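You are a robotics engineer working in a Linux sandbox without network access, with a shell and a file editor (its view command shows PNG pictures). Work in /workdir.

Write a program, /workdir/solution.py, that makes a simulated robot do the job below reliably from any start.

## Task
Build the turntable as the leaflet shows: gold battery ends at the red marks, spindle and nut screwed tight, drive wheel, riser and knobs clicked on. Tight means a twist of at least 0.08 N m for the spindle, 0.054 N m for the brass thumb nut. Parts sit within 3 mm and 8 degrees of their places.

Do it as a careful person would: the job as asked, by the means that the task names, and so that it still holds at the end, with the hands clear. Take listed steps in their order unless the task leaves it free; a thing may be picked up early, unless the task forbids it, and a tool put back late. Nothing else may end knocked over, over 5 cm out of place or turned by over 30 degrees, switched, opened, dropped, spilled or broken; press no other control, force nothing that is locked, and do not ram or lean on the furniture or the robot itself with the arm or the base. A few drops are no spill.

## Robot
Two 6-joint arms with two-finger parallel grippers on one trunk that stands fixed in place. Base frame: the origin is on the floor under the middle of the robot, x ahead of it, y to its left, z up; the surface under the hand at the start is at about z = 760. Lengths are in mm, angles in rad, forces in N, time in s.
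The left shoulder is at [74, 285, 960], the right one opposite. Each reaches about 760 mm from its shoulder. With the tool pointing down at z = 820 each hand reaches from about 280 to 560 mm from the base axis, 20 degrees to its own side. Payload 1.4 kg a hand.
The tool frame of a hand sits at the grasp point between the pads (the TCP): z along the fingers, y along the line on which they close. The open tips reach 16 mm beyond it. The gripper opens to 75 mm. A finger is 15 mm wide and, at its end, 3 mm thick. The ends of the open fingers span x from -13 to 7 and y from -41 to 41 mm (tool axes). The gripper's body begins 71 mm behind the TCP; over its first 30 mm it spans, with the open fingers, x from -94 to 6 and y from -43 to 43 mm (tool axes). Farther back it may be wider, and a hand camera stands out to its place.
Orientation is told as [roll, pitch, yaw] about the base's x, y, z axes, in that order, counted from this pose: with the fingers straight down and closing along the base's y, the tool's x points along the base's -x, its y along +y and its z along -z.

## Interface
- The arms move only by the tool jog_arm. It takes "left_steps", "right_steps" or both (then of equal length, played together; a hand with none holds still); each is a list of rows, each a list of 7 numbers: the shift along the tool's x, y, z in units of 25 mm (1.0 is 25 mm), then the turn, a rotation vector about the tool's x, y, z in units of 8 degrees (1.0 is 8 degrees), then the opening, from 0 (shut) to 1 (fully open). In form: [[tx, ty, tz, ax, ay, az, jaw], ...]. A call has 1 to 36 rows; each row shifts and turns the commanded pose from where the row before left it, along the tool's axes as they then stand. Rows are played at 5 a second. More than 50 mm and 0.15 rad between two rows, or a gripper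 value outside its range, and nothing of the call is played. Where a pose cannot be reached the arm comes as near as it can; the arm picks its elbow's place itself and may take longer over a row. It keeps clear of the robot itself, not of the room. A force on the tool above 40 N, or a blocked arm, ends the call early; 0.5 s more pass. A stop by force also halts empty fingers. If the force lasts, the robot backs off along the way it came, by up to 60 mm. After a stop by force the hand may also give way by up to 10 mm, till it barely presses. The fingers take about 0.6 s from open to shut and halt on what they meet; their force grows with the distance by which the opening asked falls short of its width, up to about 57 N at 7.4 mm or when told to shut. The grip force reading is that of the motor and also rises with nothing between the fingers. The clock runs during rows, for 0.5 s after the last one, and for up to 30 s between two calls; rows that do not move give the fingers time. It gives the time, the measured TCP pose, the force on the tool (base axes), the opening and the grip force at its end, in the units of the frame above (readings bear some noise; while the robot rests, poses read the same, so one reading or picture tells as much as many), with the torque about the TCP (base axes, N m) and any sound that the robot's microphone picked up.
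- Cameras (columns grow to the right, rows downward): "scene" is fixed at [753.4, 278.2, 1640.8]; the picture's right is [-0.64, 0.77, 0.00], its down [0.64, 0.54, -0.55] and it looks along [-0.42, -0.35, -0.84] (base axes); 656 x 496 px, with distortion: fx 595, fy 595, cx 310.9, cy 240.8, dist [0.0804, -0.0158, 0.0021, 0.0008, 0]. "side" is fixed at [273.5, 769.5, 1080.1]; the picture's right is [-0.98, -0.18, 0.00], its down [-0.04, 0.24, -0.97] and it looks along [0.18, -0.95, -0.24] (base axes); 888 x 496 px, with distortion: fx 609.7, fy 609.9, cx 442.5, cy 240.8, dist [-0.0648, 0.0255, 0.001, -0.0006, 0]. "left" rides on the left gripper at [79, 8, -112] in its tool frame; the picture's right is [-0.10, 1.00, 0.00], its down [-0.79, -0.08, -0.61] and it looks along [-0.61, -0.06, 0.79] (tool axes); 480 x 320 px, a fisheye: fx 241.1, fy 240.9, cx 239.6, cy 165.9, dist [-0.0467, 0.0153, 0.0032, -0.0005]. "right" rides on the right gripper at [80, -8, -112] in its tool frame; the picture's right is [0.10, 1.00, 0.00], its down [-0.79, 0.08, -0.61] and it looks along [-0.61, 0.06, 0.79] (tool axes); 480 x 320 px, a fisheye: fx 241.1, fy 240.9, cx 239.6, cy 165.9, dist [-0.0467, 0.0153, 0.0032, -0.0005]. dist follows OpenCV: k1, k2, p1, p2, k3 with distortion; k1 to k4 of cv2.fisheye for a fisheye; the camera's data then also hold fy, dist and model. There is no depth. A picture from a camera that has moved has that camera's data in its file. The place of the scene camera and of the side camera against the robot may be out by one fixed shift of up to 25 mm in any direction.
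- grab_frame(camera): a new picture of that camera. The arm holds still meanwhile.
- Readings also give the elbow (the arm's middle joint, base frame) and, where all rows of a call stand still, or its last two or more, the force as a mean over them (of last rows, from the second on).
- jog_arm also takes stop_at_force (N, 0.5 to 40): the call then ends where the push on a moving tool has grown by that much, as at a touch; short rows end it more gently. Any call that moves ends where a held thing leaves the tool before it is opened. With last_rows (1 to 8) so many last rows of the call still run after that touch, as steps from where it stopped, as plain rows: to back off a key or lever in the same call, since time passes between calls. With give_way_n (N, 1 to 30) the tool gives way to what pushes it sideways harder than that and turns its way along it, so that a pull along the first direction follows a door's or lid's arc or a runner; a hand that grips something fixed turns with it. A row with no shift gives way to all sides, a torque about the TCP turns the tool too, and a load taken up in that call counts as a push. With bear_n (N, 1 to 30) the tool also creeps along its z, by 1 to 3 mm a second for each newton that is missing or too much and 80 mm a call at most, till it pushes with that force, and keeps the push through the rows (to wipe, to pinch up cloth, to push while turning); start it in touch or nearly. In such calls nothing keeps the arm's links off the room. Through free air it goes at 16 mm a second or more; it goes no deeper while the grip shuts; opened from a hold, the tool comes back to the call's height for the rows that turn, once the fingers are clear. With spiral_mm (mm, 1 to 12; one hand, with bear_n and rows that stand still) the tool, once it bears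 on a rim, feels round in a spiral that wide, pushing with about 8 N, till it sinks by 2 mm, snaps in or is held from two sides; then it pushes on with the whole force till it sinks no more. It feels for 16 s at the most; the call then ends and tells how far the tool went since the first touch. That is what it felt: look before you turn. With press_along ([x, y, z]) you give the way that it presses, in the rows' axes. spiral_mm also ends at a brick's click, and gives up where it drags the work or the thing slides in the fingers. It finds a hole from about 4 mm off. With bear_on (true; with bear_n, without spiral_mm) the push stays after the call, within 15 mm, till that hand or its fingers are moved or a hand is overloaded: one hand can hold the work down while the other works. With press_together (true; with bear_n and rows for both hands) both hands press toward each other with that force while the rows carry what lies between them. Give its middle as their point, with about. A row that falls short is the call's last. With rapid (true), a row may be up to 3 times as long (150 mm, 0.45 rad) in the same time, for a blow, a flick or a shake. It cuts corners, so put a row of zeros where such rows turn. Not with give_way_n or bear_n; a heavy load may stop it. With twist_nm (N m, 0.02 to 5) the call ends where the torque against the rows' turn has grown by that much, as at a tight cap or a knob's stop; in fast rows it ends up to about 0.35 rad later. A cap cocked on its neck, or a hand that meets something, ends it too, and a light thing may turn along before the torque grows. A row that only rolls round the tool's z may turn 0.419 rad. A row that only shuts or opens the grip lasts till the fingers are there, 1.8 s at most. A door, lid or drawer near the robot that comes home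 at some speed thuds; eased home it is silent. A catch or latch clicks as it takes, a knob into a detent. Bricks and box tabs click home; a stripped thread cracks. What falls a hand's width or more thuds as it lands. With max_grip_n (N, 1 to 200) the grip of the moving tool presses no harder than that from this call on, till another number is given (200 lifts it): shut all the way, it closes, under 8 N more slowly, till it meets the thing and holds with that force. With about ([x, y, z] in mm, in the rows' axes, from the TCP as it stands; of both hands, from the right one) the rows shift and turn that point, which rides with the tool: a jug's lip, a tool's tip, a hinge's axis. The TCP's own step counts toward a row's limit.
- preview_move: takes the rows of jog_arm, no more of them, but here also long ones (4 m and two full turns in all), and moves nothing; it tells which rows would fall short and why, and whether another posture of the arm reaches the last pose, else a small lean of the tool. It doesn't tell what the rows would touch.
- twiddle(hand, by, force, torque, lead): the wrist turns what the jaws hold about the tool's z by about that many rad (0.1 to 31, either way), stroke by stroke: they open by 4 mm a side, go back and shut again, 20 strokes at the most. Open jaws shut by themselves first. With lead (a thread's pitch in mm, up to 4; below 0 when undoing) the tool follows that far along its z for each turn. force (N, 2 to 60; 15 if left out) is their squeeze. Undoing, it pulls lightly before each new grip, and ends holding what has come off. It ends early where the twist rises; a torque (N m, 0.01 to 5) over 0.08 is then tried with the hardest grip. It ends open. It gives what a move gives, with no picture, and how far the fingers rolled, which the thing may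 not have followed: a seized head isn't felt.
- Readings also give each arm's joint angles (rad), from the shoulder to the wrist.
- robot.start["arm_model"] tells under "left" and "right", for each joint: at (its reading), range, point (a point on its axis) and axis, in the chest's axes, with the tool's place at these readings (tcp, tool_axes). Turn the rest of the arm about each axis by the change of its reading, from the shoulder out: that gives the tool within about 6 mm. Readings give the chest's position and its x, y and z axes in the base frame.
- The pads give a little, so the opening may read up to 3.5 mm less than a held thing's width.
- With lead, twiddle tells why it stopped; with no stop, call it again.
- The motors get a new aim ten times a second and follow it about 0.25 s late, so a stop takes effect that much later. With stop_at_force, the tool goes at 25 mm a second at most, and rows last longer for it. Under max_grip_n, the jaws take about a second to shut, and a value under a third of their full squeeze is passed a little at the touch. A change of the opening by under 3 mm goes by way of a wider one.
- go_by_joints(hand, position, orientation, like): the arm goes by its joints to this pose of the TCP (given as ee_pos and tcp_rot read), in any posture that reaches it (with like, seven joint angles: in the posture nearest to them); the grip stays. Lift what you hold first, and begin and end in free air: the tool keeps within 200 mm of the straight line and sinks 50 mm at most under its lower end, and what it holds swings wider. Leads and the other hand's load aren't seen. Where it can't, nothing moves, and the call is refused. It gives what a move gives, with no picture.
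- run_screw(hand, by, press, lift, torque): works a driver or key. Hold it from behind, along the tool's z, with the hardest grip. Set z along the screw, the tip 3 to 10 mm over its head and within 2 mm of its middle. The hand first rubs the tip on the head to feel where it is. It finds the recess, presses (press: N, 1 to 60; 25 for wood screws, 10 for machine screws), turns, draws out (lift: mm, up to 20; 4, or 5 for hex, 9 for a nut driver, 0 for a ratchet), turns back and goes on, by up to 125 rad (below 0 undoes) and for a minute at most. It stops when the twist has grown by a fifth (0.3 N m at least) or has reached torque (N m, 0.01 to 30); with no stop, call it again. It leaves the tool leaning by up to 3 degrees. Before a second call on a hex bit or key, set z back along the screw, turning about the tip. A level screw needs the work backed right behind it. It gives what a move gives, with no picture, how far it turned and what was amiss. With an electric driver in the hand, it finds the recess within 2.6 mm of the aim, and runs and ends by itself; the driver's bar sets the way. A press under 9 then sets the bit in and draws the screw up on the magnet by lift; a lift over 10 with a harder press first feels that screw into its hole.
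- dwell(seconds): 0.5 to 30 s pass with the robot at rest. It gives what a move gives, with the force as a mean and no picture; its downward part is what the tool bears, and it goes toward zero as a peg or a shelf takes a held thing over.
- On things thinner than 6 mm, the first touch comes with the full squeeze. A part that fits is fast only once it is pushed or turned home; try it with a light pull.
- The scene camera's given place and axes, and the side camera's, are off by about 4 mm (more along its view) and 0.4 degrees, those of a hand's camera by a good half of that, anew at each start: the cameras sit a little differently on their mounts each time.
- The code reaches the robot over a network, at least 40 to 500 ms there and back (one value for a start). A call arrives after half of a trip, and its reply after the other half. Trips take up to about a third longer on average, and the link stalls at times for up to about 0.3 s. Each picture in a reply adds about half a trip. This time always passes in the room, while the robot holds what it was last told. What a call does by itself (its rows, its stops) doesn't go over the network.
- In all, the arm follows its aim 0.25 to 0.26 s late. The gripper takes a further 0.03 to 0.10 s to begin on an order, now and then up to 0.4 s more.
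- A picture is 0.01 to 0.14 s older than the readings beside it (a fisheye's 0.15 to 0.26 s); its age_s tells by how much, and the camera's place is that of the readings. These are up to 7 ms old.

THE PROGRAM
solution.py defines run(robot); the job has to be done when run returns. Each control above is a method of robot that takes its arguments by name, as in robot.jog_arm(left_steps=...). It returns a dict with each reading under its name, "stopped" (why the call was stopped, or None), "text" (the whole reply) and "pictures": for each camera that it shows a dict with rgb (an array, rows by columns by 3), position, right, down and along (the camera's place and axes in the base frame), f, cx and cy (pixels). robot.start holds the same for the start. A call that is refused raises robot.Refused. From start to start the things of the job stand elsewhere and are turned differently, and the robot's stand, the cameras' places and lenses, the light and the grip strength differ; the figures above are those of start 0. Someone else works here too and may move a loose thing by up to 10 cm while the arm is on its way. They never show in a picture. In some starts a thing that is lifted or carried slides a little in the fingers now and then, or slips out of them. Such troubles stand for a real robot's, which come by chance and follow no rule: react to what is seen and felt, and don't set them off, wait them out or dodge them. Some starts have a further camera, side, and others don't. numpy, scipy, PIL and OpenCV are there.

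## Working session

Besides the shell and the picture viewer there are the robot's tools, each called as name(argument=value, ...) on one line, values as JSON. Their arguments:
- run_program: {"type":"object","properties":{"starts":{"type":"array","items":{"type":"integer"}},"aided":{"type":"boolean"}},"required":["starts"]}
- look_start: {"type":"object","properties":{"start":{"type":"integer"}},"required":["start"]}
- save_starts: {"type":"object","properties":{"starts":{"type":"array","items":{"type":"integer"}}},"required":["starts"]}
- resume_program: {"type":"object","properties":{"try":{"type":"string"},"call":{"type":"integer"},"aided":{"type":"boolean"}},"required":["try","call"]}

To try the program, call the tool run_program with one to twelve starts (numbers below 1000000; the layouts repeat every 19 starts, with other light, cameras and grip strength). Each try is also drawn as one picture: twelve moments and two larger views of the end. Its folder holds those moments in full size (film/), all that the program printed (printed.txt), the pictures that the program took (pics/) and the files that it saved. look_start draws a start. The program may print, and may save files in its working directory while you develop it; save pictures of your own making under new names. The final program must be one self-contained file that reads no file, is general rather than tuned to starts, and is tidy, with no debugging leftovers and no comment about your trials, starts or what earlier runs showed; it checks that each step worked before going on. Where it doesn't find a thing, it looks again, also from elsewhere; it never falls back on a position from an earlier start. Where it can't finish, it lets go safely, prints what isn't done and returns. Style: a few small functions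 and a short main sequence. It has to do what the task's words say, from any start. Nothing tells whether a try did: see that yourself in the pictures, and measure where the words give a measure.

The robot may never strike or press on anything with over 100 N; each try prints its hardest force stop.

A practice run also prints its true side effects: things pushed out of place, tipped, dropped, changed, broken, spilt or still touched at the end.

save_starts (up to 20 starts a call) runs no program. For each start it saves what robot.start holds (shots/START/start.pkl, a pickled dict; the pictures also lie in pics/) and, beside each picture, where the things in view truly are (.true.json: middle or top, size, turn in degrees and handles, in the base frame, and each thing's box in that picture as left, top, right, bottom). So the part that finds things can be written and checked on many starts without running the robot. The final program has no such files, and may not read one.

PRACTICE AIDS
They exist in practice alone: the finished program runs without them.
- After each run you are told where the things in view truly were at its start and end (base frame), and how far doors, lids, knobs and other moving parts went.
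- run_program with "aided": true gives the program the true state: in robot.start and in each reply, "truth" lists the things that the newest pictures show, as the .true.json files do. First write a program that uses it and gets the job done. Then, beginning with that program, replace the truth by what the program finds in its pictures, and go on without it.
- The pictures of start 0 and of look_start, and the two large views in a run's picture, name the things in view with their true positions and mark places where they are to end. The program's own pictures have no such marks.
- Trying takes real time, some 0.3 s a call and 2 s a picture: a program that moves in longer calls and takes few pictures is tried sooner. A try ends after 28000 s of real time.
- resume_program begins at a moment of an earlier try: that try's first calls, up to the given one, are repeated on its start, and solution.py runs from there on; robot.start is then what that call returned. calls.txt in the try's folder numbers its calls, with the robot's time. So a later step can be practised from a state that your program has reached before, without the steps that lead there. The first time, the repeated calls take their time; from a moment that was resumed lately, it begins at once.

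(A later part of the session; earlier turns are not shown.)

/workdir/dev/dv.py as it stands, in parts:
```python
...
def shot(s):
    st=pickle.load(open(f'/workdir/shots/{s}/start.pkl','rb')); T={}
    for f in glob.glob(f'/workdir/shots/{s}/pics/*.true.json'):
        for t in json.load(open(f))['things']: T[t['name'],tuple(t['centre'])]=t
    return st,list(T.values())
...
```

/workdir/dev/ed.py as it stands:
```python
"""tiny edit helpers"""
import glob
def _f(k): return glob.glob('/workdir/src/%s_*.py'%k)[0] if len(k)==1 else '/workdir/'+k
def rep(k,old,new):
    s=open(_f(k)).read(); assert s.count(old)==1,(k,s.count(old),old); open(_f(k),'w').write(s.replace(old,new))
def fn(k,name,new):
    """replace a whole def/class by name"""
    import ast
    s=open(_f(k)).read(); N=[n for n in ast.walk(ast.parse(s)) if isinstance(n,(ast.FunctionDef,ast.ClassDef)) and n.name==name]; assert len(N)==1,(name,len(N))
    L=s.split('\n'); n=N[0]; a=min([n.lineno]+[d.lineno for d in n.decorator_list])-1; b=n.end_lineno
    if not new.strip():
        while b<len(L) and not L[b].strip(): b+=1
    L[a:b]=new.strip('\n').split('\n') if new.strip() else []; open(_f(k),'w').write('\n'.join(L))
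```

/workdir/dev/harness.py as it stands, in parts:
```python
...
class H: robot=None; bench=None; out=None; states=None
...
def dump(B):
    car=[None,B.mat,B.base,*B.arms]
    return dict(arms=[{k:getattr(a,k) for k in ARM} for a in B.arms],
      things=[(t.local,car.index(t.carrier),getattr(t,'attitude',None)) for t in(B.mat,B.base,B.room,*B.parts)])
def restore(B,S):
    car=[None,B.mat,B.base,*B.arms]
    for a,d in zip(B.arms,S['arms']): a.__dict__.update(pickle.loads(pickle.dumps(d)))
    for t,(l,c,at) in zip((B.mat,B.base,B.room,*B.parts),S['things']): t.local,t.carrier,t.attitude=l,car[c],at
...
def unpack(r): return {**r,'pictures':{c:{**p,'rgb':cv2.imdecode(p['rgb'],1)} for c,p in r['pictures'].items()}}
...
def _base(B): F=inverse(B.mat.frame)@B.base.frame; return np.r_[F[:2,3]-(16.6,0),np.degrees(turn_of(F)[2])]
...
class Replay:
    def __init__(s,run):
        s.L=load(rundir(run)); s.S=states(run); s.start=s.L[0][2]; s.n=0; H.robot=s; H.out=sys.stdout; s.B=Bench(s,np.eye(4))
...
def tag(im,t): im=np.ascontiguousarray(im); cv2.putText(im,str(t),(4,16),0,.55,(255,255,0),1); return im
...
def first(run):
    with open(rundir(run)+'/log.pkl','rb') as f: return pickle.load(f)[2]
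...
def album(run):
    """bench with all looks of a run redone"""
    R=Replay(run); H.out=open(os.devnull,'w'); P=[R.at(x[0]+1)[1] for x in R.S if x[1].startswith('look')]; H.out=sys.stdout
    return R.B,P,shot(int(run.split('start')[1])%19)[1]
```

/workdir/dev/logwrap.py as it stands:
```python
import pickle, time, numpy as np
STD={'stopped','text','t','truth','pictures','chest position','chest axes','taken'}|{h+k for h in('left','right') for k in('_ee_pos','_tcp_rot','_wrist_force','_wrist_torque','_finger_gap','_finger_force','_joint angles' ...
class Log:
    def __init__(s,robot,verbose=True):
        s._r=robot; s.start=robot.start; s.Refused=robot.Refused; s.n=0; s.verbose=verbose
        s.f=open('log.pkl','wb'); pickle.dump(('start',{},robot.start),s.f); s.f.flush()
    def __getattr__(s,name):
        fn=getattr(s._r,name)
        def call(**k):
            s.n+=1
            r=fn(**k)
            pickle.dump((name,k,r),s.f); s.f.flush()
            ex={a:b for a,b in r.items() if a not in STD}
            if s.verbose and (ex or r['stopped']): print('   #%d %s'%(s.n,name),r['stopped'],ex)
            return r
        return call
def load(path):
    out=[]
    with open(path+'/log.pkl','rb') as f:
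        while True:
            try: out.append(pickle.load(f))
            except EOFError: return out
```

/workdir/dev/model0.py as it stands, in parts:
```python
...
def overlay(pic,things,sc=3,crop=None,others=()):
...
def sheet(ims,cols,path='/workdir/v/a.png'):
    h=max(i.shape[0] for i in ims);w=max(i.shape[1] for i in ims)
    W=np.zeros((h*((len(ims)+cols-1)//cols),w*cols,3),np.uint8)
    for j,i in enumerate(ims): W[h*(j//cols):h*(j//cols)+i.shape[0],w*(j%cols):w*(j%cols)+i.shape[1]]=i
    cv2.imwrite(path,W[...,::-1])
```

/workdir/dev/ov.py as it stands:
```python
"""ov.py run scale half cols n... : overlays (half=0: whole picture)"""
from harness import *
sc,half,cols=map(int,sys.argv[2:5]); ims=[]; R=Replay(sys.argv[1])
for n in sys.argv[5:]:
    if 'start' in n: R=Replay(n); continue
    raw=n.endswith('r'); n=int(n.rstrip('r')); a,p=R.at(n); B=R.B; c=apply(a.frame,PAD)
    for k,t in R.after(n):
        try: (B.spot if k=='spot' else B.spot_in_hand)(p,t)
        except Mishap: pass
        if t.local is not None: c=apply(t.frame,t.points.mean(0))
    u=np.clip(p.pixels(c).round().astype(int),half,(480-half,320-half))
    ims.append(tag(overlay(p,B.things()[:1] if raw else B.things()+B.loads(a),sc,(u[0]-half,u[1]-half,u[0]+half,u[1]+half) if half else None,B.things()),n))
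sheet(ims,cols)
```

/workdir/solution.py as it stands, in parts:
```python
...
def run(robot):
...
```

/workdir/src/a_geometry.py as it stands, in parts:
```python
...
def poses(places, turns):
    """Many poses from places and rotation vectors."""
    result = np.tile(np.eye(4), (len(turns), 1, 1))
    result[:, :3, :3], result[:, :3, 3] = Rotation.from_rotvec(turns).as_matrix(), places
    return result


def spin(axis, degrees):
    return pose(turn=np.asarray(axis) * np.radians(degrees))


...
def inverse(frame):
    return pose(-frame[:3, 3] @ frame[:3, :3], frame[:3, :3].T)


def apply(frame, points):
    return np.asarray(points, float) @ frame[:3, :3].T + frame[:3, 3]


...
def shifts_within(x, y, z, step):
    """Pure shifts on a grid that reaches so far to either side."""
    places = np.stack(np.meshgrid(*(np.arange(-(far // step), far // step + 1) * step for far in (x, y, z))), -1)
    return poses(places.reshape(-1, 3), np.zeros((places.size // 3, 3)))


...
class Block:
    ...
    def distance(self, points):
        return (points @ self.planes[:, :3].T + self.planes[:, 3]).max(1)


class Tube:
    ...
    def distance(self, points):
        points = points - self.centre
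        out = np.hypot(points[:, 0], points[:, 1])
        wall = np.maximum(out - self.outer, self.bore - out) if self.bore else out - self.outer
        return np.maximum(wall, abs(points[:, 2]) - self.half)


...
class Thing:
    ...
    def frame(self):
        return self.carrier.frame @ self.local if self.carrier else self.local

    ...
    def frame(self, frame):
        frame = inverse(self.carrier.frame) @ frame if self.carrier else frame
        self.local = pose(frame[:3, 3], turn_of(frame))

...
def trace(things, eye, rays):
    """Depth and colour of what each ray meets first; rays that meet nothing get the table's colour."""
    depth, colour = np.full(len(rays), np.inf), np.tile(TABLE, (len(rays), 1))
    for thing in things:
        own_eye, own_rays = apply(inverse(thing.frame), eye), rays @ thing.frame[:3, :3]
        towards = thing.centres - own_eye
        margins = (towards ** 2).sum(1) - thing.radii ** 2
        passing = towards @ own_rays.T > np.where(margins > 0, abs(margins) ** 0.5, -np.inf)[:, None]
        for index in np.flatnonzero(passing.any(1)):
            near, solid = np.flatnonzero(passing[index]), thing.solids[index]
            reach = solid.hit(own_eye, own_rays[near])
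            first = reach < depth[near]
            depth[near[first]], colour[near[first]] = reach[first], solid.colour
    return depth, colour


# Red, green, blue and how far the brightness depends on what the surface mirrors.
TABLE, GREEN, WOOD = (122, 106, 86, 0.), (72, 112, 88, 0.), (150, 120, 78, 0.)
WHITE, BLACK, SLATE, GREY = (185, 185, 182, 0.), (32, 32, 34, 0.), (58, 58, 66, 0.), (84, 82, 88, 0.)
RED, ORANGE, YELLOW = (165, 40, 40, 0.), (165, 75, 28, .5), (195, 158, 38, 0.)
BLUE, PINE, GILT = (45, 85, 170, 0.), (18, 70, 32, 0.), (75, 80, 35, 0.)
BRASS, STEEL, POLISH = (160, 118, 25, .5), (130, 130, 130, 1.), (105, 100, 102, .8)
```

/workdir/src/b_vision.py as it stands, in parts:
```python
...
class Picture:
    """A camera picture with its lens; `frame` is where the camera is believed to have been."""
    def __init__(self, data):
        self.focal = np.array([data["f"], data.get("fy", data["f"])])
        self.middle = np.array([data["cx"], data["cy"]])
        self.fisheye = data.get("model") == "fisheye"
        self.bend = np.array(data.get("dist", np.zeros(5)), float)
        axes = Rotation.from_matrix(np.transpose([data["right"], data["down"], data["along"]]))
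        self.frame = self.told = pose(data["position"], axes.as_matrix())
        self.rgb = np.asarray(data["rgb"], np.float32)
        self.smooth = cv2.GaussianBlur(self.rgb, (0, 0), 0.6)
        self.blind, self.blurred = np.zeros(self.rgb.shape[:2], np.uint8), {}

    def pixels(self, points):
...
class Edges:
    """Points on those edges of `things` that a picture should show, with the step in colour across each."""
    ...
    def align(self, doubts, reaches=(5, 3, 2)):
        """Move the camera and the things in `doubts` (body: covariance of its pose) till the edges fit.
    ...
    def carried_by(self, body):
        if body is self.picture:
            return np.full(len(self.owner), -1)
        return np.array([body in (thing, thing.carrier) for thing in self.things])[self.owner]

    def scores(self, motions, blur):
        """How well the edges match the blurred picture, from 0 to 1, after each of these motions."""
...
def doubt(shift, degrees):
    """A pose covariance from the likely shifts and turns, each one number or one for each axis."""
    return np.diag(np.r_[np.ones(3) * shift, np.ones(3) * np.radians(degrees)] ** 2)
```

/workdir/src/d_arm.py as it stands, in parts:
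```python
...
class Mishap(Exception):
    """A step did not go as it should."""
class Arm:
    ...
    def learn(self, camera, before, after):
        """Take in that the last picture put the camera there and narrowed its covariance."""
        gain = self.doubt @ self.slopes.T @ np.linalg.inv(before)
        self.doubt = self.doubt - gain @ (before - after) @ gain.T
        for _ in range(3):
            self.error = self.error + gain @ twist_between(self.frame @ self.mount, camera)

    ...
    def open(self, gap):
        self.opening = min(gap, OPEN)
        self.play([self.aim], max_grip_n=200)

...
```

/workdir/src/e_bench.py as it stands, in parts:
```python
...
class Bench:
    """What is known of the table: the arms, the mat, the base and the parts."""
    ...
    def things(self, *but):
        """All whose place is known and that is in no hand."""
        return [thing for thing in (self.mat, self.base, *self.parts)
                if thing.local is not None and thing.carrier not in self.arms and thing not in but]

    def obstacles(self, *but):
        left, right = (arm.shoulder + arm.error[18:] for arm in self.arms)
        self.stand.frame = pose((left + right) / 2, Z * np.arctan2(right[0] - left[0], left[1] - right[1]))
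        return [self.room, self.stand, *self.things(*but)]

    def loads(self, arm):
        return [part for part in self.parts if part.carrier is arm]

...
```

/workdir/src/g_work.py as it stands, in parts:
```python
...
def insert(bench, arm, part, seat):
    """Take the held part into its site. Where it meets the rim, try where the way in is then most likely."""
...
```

View /workdir/v/a.png

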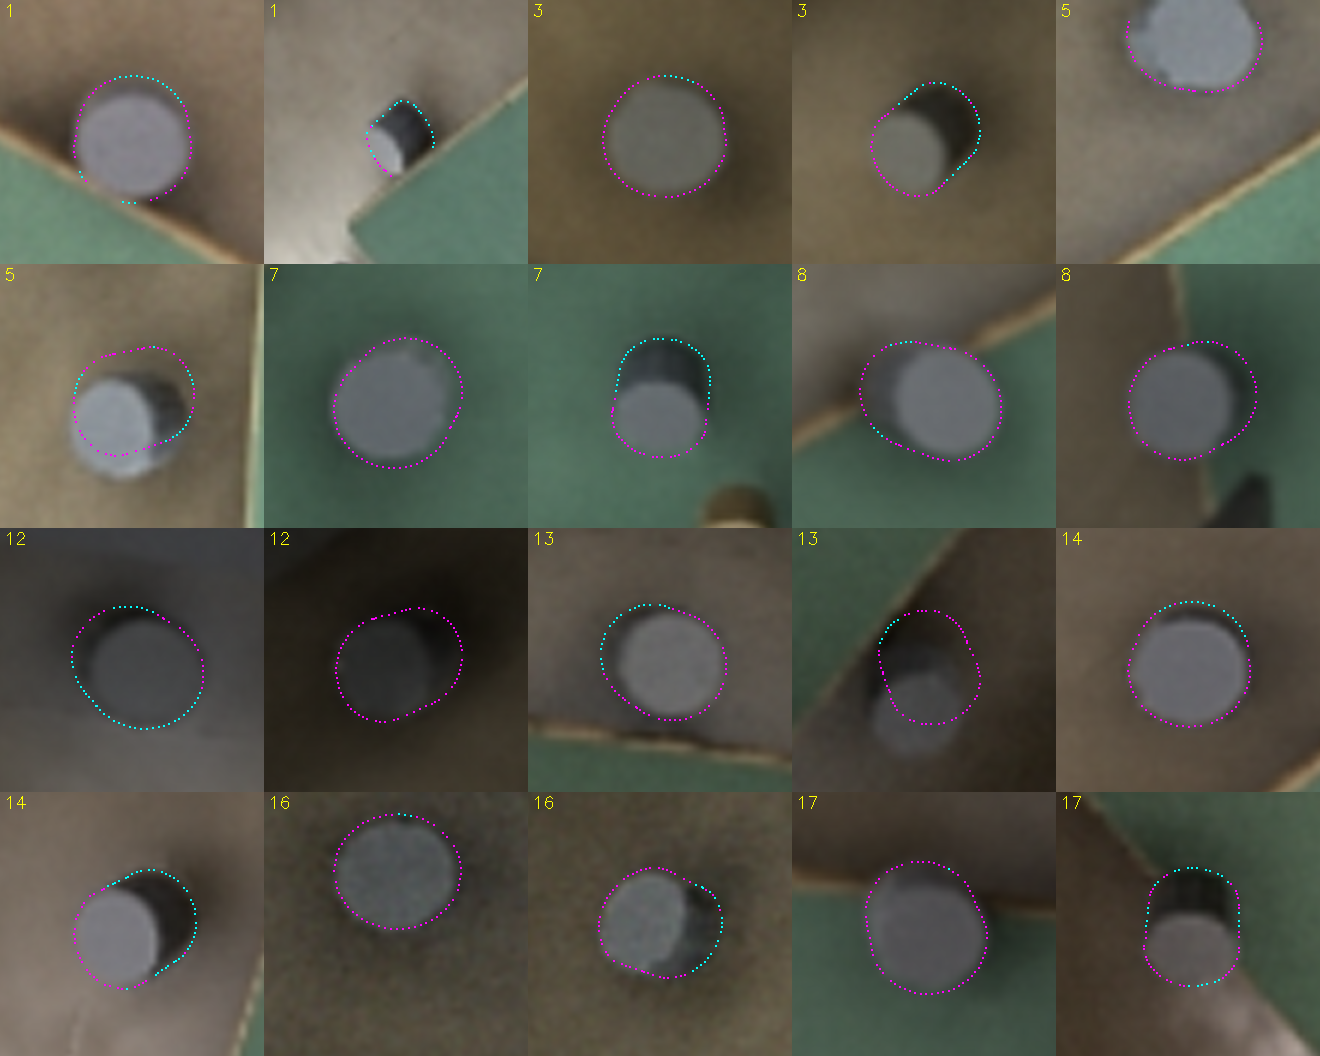

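```bash
cd /workdir; grep look runs/016_start5/notes.txt; grep look runs/016_start13/notes.txt | tail -5;  grep look runs/016_start7/notes.txt | tail -5; cd dev; python3 ov.py 016_start13 2 0 2 23 016_start7 23 016_start8 13 016_start5 21
```

```text
#4   look l 0.89 1118 [7.1,7.3,-4.3,0.7,-2.6,-6.4] base [-0.4,-1.3,0.1]
#6   look l 0.70 621 [-3.5,-1.5,-3.3,-1.4,-0.1,0.2] base [3.4,-3.4,2.8]
#8   look l 0.77 316 [0.6,0.2,5.3,-0.3,0.4,-0.1] base [3.4,-3.4,2.8]
#10   look l 0.79 301 [-0.5,-2.9,-1.1,0.3,0.2,-0.3] base [3.4,-3.4,2.8]
#12   look l 0.76 322 [2.5,1.1,3.1,0.2,-0.3,0.6] base [3.4,-3.4,2.8]
#14   look l 0.82 841 [0.1,0.7,0.5,0.2,-0.1,-0.4] base [0.6,-0.1,0.]
#16   look l 0.88 907 [0.,0.5,-1.,0.3,0.,0.] base [0.5,0.1,0.1]
#18   look l 0.83 1086 [0.9,1.9,0.1,0.1,-0.4,0.2] base [0.4,0.4,-0.]
#21   look r 0.75 795 [14.6,4.8,-3.4,-1.,3.9,1.1] base [0.5,-3.9,-0.1]
#23   look r 0.75 609 [-3.1,5.2,-2.,0.5,-0.6,0.] base [0.5,-3.9,-0.1]
#25   look r 0.95 313 [1.5,-0.6,-1.8,0.1,0.3,-0.1] base [0.5,-3.9,-0.1]
#27   look r 0.76 678 [1.8,2.4,1.,-0.2,-0.8,0.] base [0.5,-3.9,-0.1]
#29   look r 0.81 1099 [-0.,0.9,2.2,-0.3,0.1,0.1] base [-0.1,0.1,0.2]
#31   look r 0.81 1039 [-0.6,-0.7,0.9,-0.2,0.3,-0.] base [0.1,0.1,0.1]
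#23   look r 0.48 1163 [-2.6,-6.9,15.3,-2.7,-0.1,0.2] base [2.,9.8,1.2]
#25   look r 0.80 300 [-0.2,-4.2,-2.7,-1.5,-0.5,-0.4] base [2.,9.8,1.2]
#27   look r 0.89 961 [1.7,-2.,-9.5,3.2,-2.4,-0.3] base [-0.7,-1.2,0.3]
#29   look r 0.87 1045 [-4.5,-6.,-3.9,-0.5,0.8,-0.6] base [-0.4,-0.4,0.]
#31   look r 0.82 1379 [-5.4,0.8,-0.7,-0.1,0.5,0.1] base [0.,0.5,-0.]
#23   look r 0.55 1040 [-13.,-4.7,-3.3,1.9,-0.2,-0.4] base [0.3,0.5,0.2]
#25   look r 0.81 511 [-0.1,2.2,0.9,1.,0.8,0.5] base [0.3,0.5,0.2]
#27   look r 0.89 277 [1.6,-0.9,-0.3,-0.1,-0.2,0.4] base [0.3,0.5,0.2]
#29   look r 0.90 790 [-1.3,-0.5,-1.8,-0.8,-0.6,-0.6] base [0.3,0.5,0.2]
#31   look r 0.81 1230 [1.,-0.6,1.8,0.5,0.2,0.6] base [0.1,0.3,0.1]
#23   look r 0.48 1163 [-2.6,-6.9,15.3,-2.7,-0.1,0.2] base [2.,9.8,1.2]
#23   look r 0.55 1040 [-13.,-4.7,-3.3,1.9,-0.2,-0.4] base [0.3,0.5,0.2]
#13   look l 0.58 175 [1.5,2.4,3.,-0.1,-0.2,0.2] base [-0.8,0.1,0.]
#21   look r 0.75 795 [14.6,4.8,-3.4,-1.,3.9,1.1] base [0.5,-3.9,-0.1]
```

View /workdir/v/a.png

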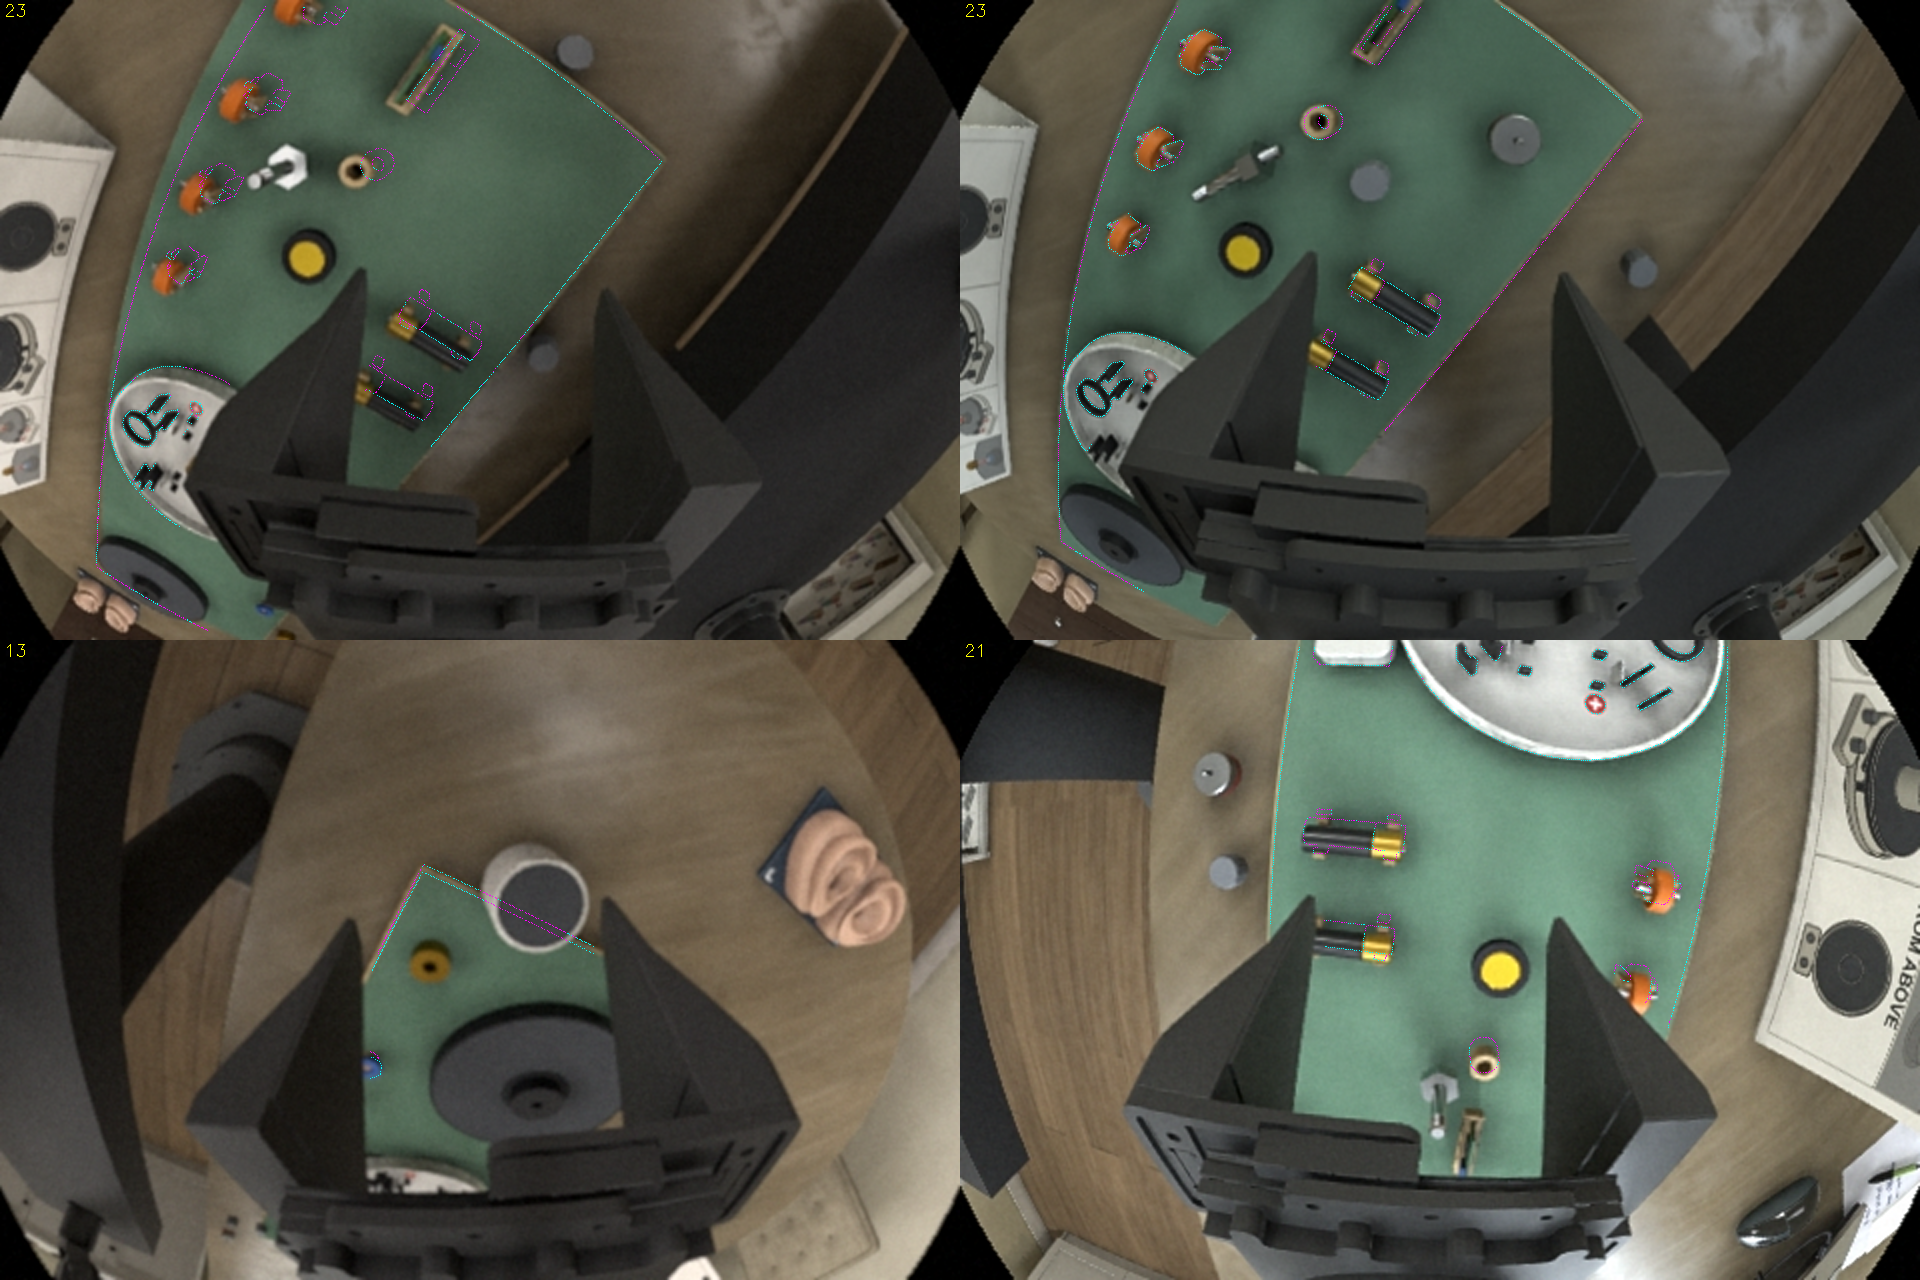

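```bash
cd /workdir; cat > /tmp/e.py <<'EOF'
import sys; sys.path.insert(0,'/workdir/dev')
from ed import *
fn('e','look','''
    def look(self, arm):
        """A picture from the hand's camera, placed by the kit that it shows; corrects the arm and the base."""
        picture, before = arm.picture()
        best, screens = (0.5, picture.frame, self.base.frame, None), [*self.loads(arm), *self.obstacles()[1:2]]
        for picture.frame, self.base.frame, slid in self.guesses(picture):
            for reaches in ((10, 8, 6), (7, 5, 4)):
                Edges(picture, self.things(), screens, 5).align({picture: 4 * before, self.base: 9 * slid * SLIDING}, reaches)
            edges = Edges(picture, self.things(), screens)
            after = edges.align({picture: before, self.base: SLIDING / 4})[picture]
            match = min(edges.share(self.mat, 60), edges.share(self.base, 60), edges.found.sum() / 100) - 0.08 * slid
            if match > best[0]:
                best = match + 0.03, picture.frame, self.base.frame, after
            if match > 0.72:
                break
        _, picture.frame, self.base.frame, after = best
        if after is None:
            raise Mishap("the kit is not where the picture should show it")
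        arm.learn(picture.frame, before, after)
        self.album = [*self.album[-15:], picture]
        return picture
''')
fn('e','guesses','''
    def guesses(self, picture):
        """Where the camera and the base may be, and whether the base slid: as believed, or one moved to match the edges."""
        camera, base = picture.frame, self.base.frame
        yield camera, base, False
        yield camera, base, True
        picture.frame, self.base.frame = camera, base
        slides = base @ np.vstack([shifts_within(30, 30, 0, 3) @ spin(Z, angle) for angle in range(-30, 31, 3)]) @ inverse(base)
        slides = slides[np.argsort(-Edges(picture, [self.base], self.things(), 9).scores(slides, 2.5))]
        turns = camera @ poses(0, np.radians(shifts_within(15, 15, 7, 1)[:, :3, 3] * (1, 1, 2))) @ inverse(camera)
        turns = turns[np.argsort(-Edges(picture, self.things(), spacing=9).scores(turns, 2.5))]
        for turn, slide in zip(turns[:15:3], slides[::3]):
            yield inverse(turn) @ camera, base, False
            yield camera, slide @ base, True
''')
fn('b','share','''
    def share(self, thing=None, credit=0):
        """The part of a thing's edge points, or of all, that the last alignment found, with so many more counted as found."""
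        found = self.found if thing is None else self.found[self.carried_by(thing)]
        return (found.sum() + credit) / max(len(found) + credit, 12)
''')
EOF
python3 /tmp/e.py; cat >> dev/harness.py <<'EOF'
def resurvey(run,quiet=True):
    """redo the looks of a survey run with the present code"""
    R=Replay(run); B=R.B; S=[x for x in R.S if x[1].startswith('look')]; M=S[0][3]['things'][0][0]; B.__init__(R,M); P=[]; info=[]
    if quiet: H.out=open(os.devnull,'w')
    for n,k,_,st in S:
        i=k[-1]=='r'; a=B.arms[i]; R.n=n+1
        for key in('aim','joints','gap','opening'): setattr(a,key,st['arms'][i][key])
        t=time.time()
        try: P.append(B.look(a)); e=Edges(P[-1],B.things()); e.align({P[-1]:0*SLIDING},(2,)); info.append('%s%.0f/%.0f'%(k[-1],100*e.share(B.mat,60),100*e.share(B.base,60))+'*'*(time.time()-t>.8)+('(%.1f)'%abs(_base(B)).max() if abs(_base(B)).max()>1 else ''))
        except Mishap: info.append('FAIL')
    H.out=sys.stdout
    return B,P,shot(int(run.split('start')[1])%19)[1],info
EOF
cat > dev/t42.py <<'EOF'
from harness import *
for s in(1,3,5,7,8,12,13,14,16,17):
    t=time.time(); B,P,T,info=resurvey('016_start%d'%s); print(s,'%.0fs'%(time.time()-t),*info)
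    for p in P: p.blurred={}
    pickle.dump((dump(B),P,T),open('/tmp/sv%d.pkl'%s,'wb'))
EOF
cd dev; python3 t42.py
```

```text
1 16s l72/95* l85/93 l93/100 l100/100 l91/84 l79/88 l73/85 l72/92* l75/96 r74/100 r77/100 r88/100 r87/90 r69/97*
3 16s l74/96 l85/95 l87/100 l100/100 l86/95 l86/94 l84/88 l70/94* l76/94 r65/100* r82/98 r91/100 r85/94 r67/92*
5 12s l72/94 l80/95* l80/100 l85/100 l80/100 l80/98 l84/93 l67/94* r86/96 r76/100 r96/100 r78/100 r77/98 r70/96*
7 16s l73/96 l87/94 l95/100 l100/100 l84/85 l89/94(1.2) l79/85 l70/94* l76/94 r69/100* r83/100 r91/100 r91/92 r68/91*
8 14s r73/96 l65/93* l75/78 l79/100 l70/100* l81/100 l78/96 r71/92* r70/94* r77/100 r91/100 r80/100 r83/97 r76/94
12 17s l74/95* l83/97 l91/94 l87/99 l82/95 l76/94 l80/95 l69/86* l68/93* l80/91 r86/100 r81/98 r86/94 r73/89
13 34s l69/95* l72/96* l77/94 l72/98 l73/92 l66/92* l65/88* l68/82* l71/92* r61/99* r88/100 r86/96 r85/92 r77/92
14 15s l75/95 l85/93 l94/100 l98/100 l89/100 l90/100 l76/98 l70/92* r72/100* r75/100 r85/100 r82/100 r82/99 r66/96*
16 13s l68/94* l83/95 l85/100 l81/100 l76/100 l88/87 l75/98 l72/93 r75/99 r77/100 r89/100 r82/100 r82/99 r67/94*
17 19s l77/95* l84/97 l91/100 l91/100 l76/84 l83/98(1.3) l76/89 l81/85 l74/91 r65/99* r71/98* r63/97* r80/94 r65/90*
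```

```bash
cd /workdir; cat > /tmp/e.py <<'EOF'
import sys; sys.path.insert(0,'/workdir/dev')
from ed import *
rep('e','edges.share(self.base, 60), edges','edges.share(self.base, 60) - 0.12, edges')
rep('e','match > 0.72','match > 0.6')
rep('e','(0.5, picture.frame','(0.4, picture.frame')
EOF
python3 /tmp/e.py; cat > dev/mkbench.py <<'EOF'
"""collect (state, picture, part, kind) cases from runs"""
from harness import *
C=[]; Q=[]
for run in sys.argv[1:]:
    R=Replay(run); H.out=open(os.devnull,'w'); last=None
    for x in R.S:
        if not x[1].startswith('look'): continue
        n=x[0]+1; af=R.after(n)
        if not af or (af[0]==last and last[0]=='inhand'): continue
        last=af[0]; B=R.B
        for i,p in enumerate(B.parts):
            l,c,at=x[3]['things'][3+i]
            if c==2 and p.twist is None: x[3]['things'][3+i]=(p.site,c,at)
        a,p=R.at(n); e=Edges(p,B.things(),B.loads(a)); e.align({p:0*SLIDING},(2,)); Q.append((e.share(B.mat,60),e.share(B.base,60),e.found.sum(),n))
        C.append((run,n,dump(B),R.L[n][2],p.frame,np.packbits(p.blind),B.parts.index(af[0][1]),af[0][0]))
pickle.dump(C,open('/tmp/cases.pkl','wb')); Q=np.array(Q); print(len(C)); print(np.percentile(Q,[0,2,5,10,25,50,90],axis=0)); print(Q[(Q[:,0]<.55)|(Q[:,1]<.65)])
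EOF
cd dev; time python3 mkbench.py 012_start0 012_start2 012_start12
```

```text
198
[[   0.29    0.35  191.     18.  ]
 [   0.37    0.5   296.62   25.82]
 [   0.45    0.69  390.4    41.7 ]
 [   0.5     0.77  478.1    56.1 ]
 [   0.58    0.83  625.75  122.5 ]
 [   0.63    0.89  933.    248.5 ]
 [   0.79    1.   1369.1   790.3 ]]
[[   0.55    0.98  877.     18.  ]
 [   0.54    0.98  779.     23.  ]
 [   0.54    0.93 1161.     83.  ]
 [   0.54    0.93 1191.     92.  ]
 [   0.46    0.87  834.    140.  ]
 [   0.5     0.82  746.    145.  ]
 [   0.37    0.5   579.    148.  ]
 [   0.34    0.35  594.    162.  ]
 [   0.4     0.87 1219.    174.  ]
 [   0.29    0.66  967.    187.  ]
 [   0.55    0.93  718.    189.  ]
 [   0.45    0.84 1246.    202.  ]
 [   0.47    0.85 1367.    218.  ]
 [   0.47    0.84 1089.    255.  ]
 [   0.5     0.85  979.    261.  ]
 [   0.45    0.78 1090.    264.  ]
 [   0.45    0.82 1169.    275.  ]
 [   0.55    0.83 1261.    558.  ]
 [   0.53    0.78 1308.    573.  ]
 [   0.35    0.36  298.    576.  ]
 [   0.4     0.8   819.    583.  ]
 [   0.53    0.74  582.    648.  ]
 [   0.54    0.72  597.    658.  ]
 [   0.55    0.83  663.    667.  ]
 [   0.54    0.94 1226.     43.  ]
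 [   0.54    0.93 1182.     65.  ]
 [   0.46    0.92 1273.    144.  ]
 [   0.45    0.9  1404.    159.  ]
 [   0.53    0.9  1352.    169.  ]
 [   0.53    0.86 1404.    184.  ]
 [   0.55    1.    408.    271.  ]
 [   0.5     0.84 1038.    274.  ]
 [   0.52    0.87 1143.    283.  ]
 [   0.51    1.    524.    568.  ]
 [   0.52    0.95 1179.     31.  ]
 [   0.45    0.88 1247.    146.  ]
 [   0.46    0.83 1296.    155.  ]
 [   0.52    0.87 1345.    163.  ]
 [   0.33    0.38  350.    615.  ]
 [   0.42    0.48  563.    620.  ]
 [   0.88    0.62  521.    649.  ]
 [   0.54    0.81  750.    939.  ]]
real	5m47.715s
user	5m41.050s
sys	0m6.419s
```

```bash
cd /workdir; cat >> dev/harness.py <<'EOF'
class Cases:
    def __init__(s,f='/tmp/cases.pkl'):
        s.C=pickle.load(open(f,'rb')); s.start=first(s.C[0][0]); s.B=Bench(s,np.eye(4)); H.out=open(os.devnull,'w'); H.robot=s
    def get(s,c):
        restore(s.B,c[2]); p=Picture(list(unpack(c[3])['pictures'].values())[0]); p.frame=c[4]; p.blind=np.unpackbits(c[5]).reshape(320,480); return p,s.B.parts[c[6]]
EOF
cat > dev/cv.py <<'EOF'
"""cv.py scale half cols start:n ... overlays of cases"""
from harness import *
sc,half,cols=map(int,sys.argv[1:4]); K=Cases(); B=K.B; ims=[]
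for w in sys.argv[4:]:
    s,n=w.split(':'); c=[c for c in K.C if c[0].endswith('start'+s) and c[1]==int(n)][0]; p,t=K.get(c)
    u=np.clip(p.pixels(apply(t.frame,t.points.mean(0))).round().astype(int),half,(480-half,320-half))
    ims.append(tag(overlay(p,B.things()+sum(map(B.loads,B.arms),[]),sc,(u[0]-half,u[1]-half,u[0]+half,u[1]+half) if half else None,B.things()),w))
sheet(ims,cols)
EOF
cd dev; python3 - <<'EOF'
import pickle
C=pickle.load(open('/tmp/cases.pkl','rb'))
print([(c[0][9:],c[1]) for c in C if c[1] in(148,162,187,576,615,620,202,255)])
EOF
grep -h "^#148 \|^#162 \|^#187 \|^#576 " ../runs/012_start0/notes.txt;  python3 cv.py 2 0 2 0:162 0:202 0:576 12:615
```

```text
[('0', 148), ('0', 162), ('0', 187), ('0', 202), ('0', 255), ('0', 576), ('2', 187), ('2', 620), ('12', 615), ('12', 620)]
#148   look l 0.73 1564 [0.2,-2.8,2.3,-0.1,-0.6,-0.2] base [0.1,0.2,-0.1]
#148   inhand 0.91 70 [0.,0.,0.,-0.,-0.,-0.] free [-0.7,0.1,0.7,0.,0.9,-0.4]
#162   look l 0.76 1660 [0.5,1.5,-1.4,0.1,0.1,0.3] base [0.1,0.2,-0.1]
#162   spot 0.70 108 [0.2,0.,0.,-0.,-0.,-0.2]
#162   TRUTH [-0.2,-0.2,-0.] 90.00 90 [778.0, 794.0]
#162 PLAN battery 5 right (10, 0) base (10, 0) t=246
#187   look r 0.69 1806 [-0.4,0.6,-0.9,-0.1,0.1,0.] base [0.,-0.2,-0.1]
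#187   spot 0.91 117 [-1.8,-0.3,0.,-0.,-0.,-1.1]
#187   TRUTH [1.,0.5,0.] -91.00 90 [778.0, 794.0]
#187 PLAN board 6 right (10, 0) base (10, 0) t=285
#576   look l 0.73 1271 [-0.,-4.3,1.9,-0.8,-0.1,-0.3] base [-0.4,-1.1,-0.6]
#576   spot 0.90 508 [-0.,-0.,0.,0.,0.,-0.]
```

View /workdir/v/a.png

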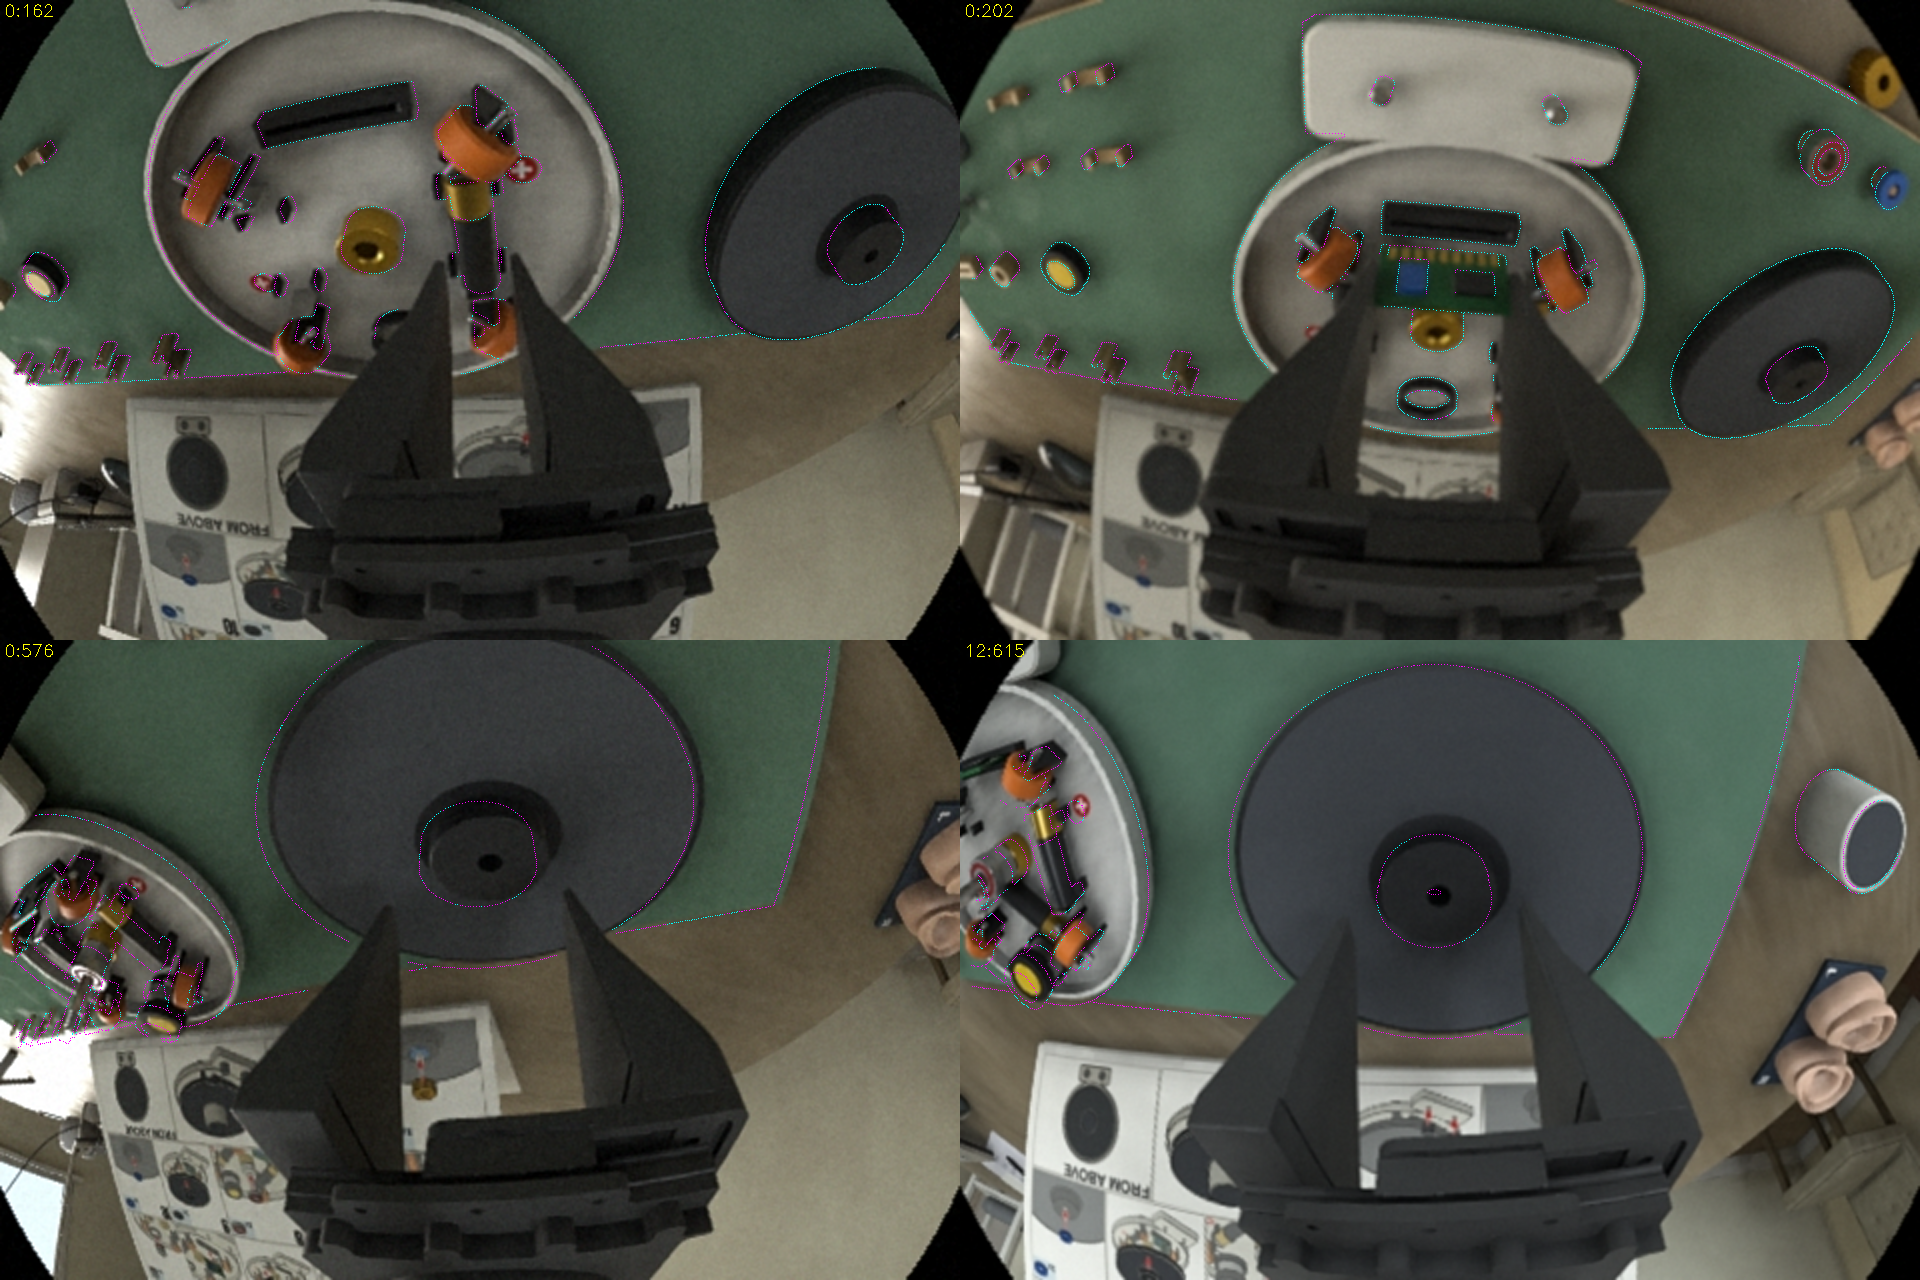

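```bash
cd /workdir; cat > dev/mkbench.py <<'EOF'
"""collect (state, picture, part, kind) cases from runs"""
from harness import *
C=[]
for run in sys.argv[1:]:
    R=Replay(run); last=None; B=R.B
    for n,k,i,st in R.S:
        if k not in('spot','inhand') or (k,i)==last==('inhand',i) or R.L[n][0]!='grab_frame': continue
        last=k,i
        for j,p in enumerate(B.parts):
            l,c,at=st['things'][3+j]
            if c==2 and p.twist is None: st['things'][3+j]=(p.site,c,at)
        restore(B,st); R.n=n; a=B.arms[R.L[n][1]['camera']=='right']; F=a.frame@a.mount; a.mount_twists=[0]*9; p=a.picture()[0]
        C.append((run,n,st,R.L[n][2],F,np.packbits(p.blind),i,k))
pickle.dump(C,open('/tmp/cases.pkl','wb')); print(len(C))
EOF
cat > /tmp/e.py <<'EOF'
import sys; sys.path.insert(0,'/workdir/dev')
from ed import *
rep('a','''            first = reach < depth[near]
            depth[near[first]], colour[near[first]] = reach[first], solid.colour
''','''            near, reach = near[reach < depth[near]], reach[reach < depth[near]]
            depth[near], colour[near] = reach, solid.colour
            if len(near) and solid.colour in SHADED:
                facing_up = 1000 * solid.distance(own_eye + reach[:, None] * own_rays[near] + thing.frame[2, :3] / 1000)
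                colour[near, :3] *= np.interp(facing_up, (0, 1), (SH[0], 1))[:, None]
''')
open('/workdir/src/a_geometry.py','a').write('SHADED=[]; SH=[.45]\n')
rep('a','TABLE, GREEN, WOOD = (122, 106, 86, 0.), (72, 112, 88, 0.)','TABLE, GREEN, WOOD = (98, 84, 66, 0.), (70, 100, 82, 0.)')
rep('a','(58, 58, 66, 0.), (84, 82, 88, 0.)','(62, 62, 68, 0.), (106, 106, 110, .5)')
rep('b','''        self.smooth = cv2''','''        if NORM: self.rgb = self.rgb * 120 / (cv2.GaussianBlur(self.rgb.mean(2), (0, 0), NORM[0])[..., None] + 20)
        self.smooth = cv2''')
open('/workdir/src/b_vision.py','a').write('NORM=[]\n')
EOF
python3 /tmp/e.py; cat > dev/t43.py <<'EOF'
from harness import *
import collections
K=Cases(); B=K.B
def test(label):
    D=collections.defaultdict(list); t0=time.time()
    for c in K.C:
        p,t=K.get(c); loads=sum(map(B.loads,B.arms),[])
        if c[1]%3==0:
            e=Edges(p,B.things(),loads); e.align({p:doubt(1,.3)},(2,)); D['mat'].append(e.share(B.mat,60)); D['base'].append(e.share(B.base,60))
        e=Edges(p,[t],B.things(t),1); e.align({t:doubt(1,1)},(3,2)); D[t.name].append(e.share())
    print(label,'%.0fs'%(time.time()-t0),' '.join('%s %.0f/%.0f'%(k[:4],*100*np.percentile(v,[10,50])) for k,v in sorted(D.items())),flush=True)
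if __name__=='__main__':
  if sys.argv[1]=='a':
    test('plain'); NORM.append(12); test('norm ')
  else:
    NORM.append(12); SHADED+=[WOOD,GREY,SLATE]; test('wgs  '); SHADED+=[BRASS,STEEL,ORANGE,BLUE,RED,BLACK]; test('all  ')
EOF
cd dev; python3 mkbench.py 012_start0 012_start2 012_start12; python3 t43.py a & python3 t43.py b; wait
```

```text
198
plain 7s base 76/89 batt 53/89 bear 68/79 boar 75/84 knob 51/70 mat 49/66 moto 30/59 nut 58/79 plat 75/89 rise 94/100 roll 75/87 spin 68/80 wash 60/75 whee 95/98
wgs   9s base 76/89 batt 63/91 bear 68/80 boar 81/83 knob 66/70 mat 50/65 moto 29/70 nut 75/90 plat 70/87 rise 96/99 roll 77/87 spin 69/81 wash 61/72 whee 95/98
norm  8s base 76/89 batt 63/91 bear 65/80 boar 80/83 knob 58/76 mat 52/70 moto 29/70 nut 75/90 plat 76/89 rise 96/99 roll 77/87 spin 69/80 wash 60/78 whee 95/97
all   10s base 72/82 batt 61/87 bear 69/80 boar 74/75 knob 67/71 mat 50/65 moto 31/65 nut 87/92 plat 73/87 rise 96/99 roll 61/77 spin 68/82 wash 63/81 whee 80/86
```

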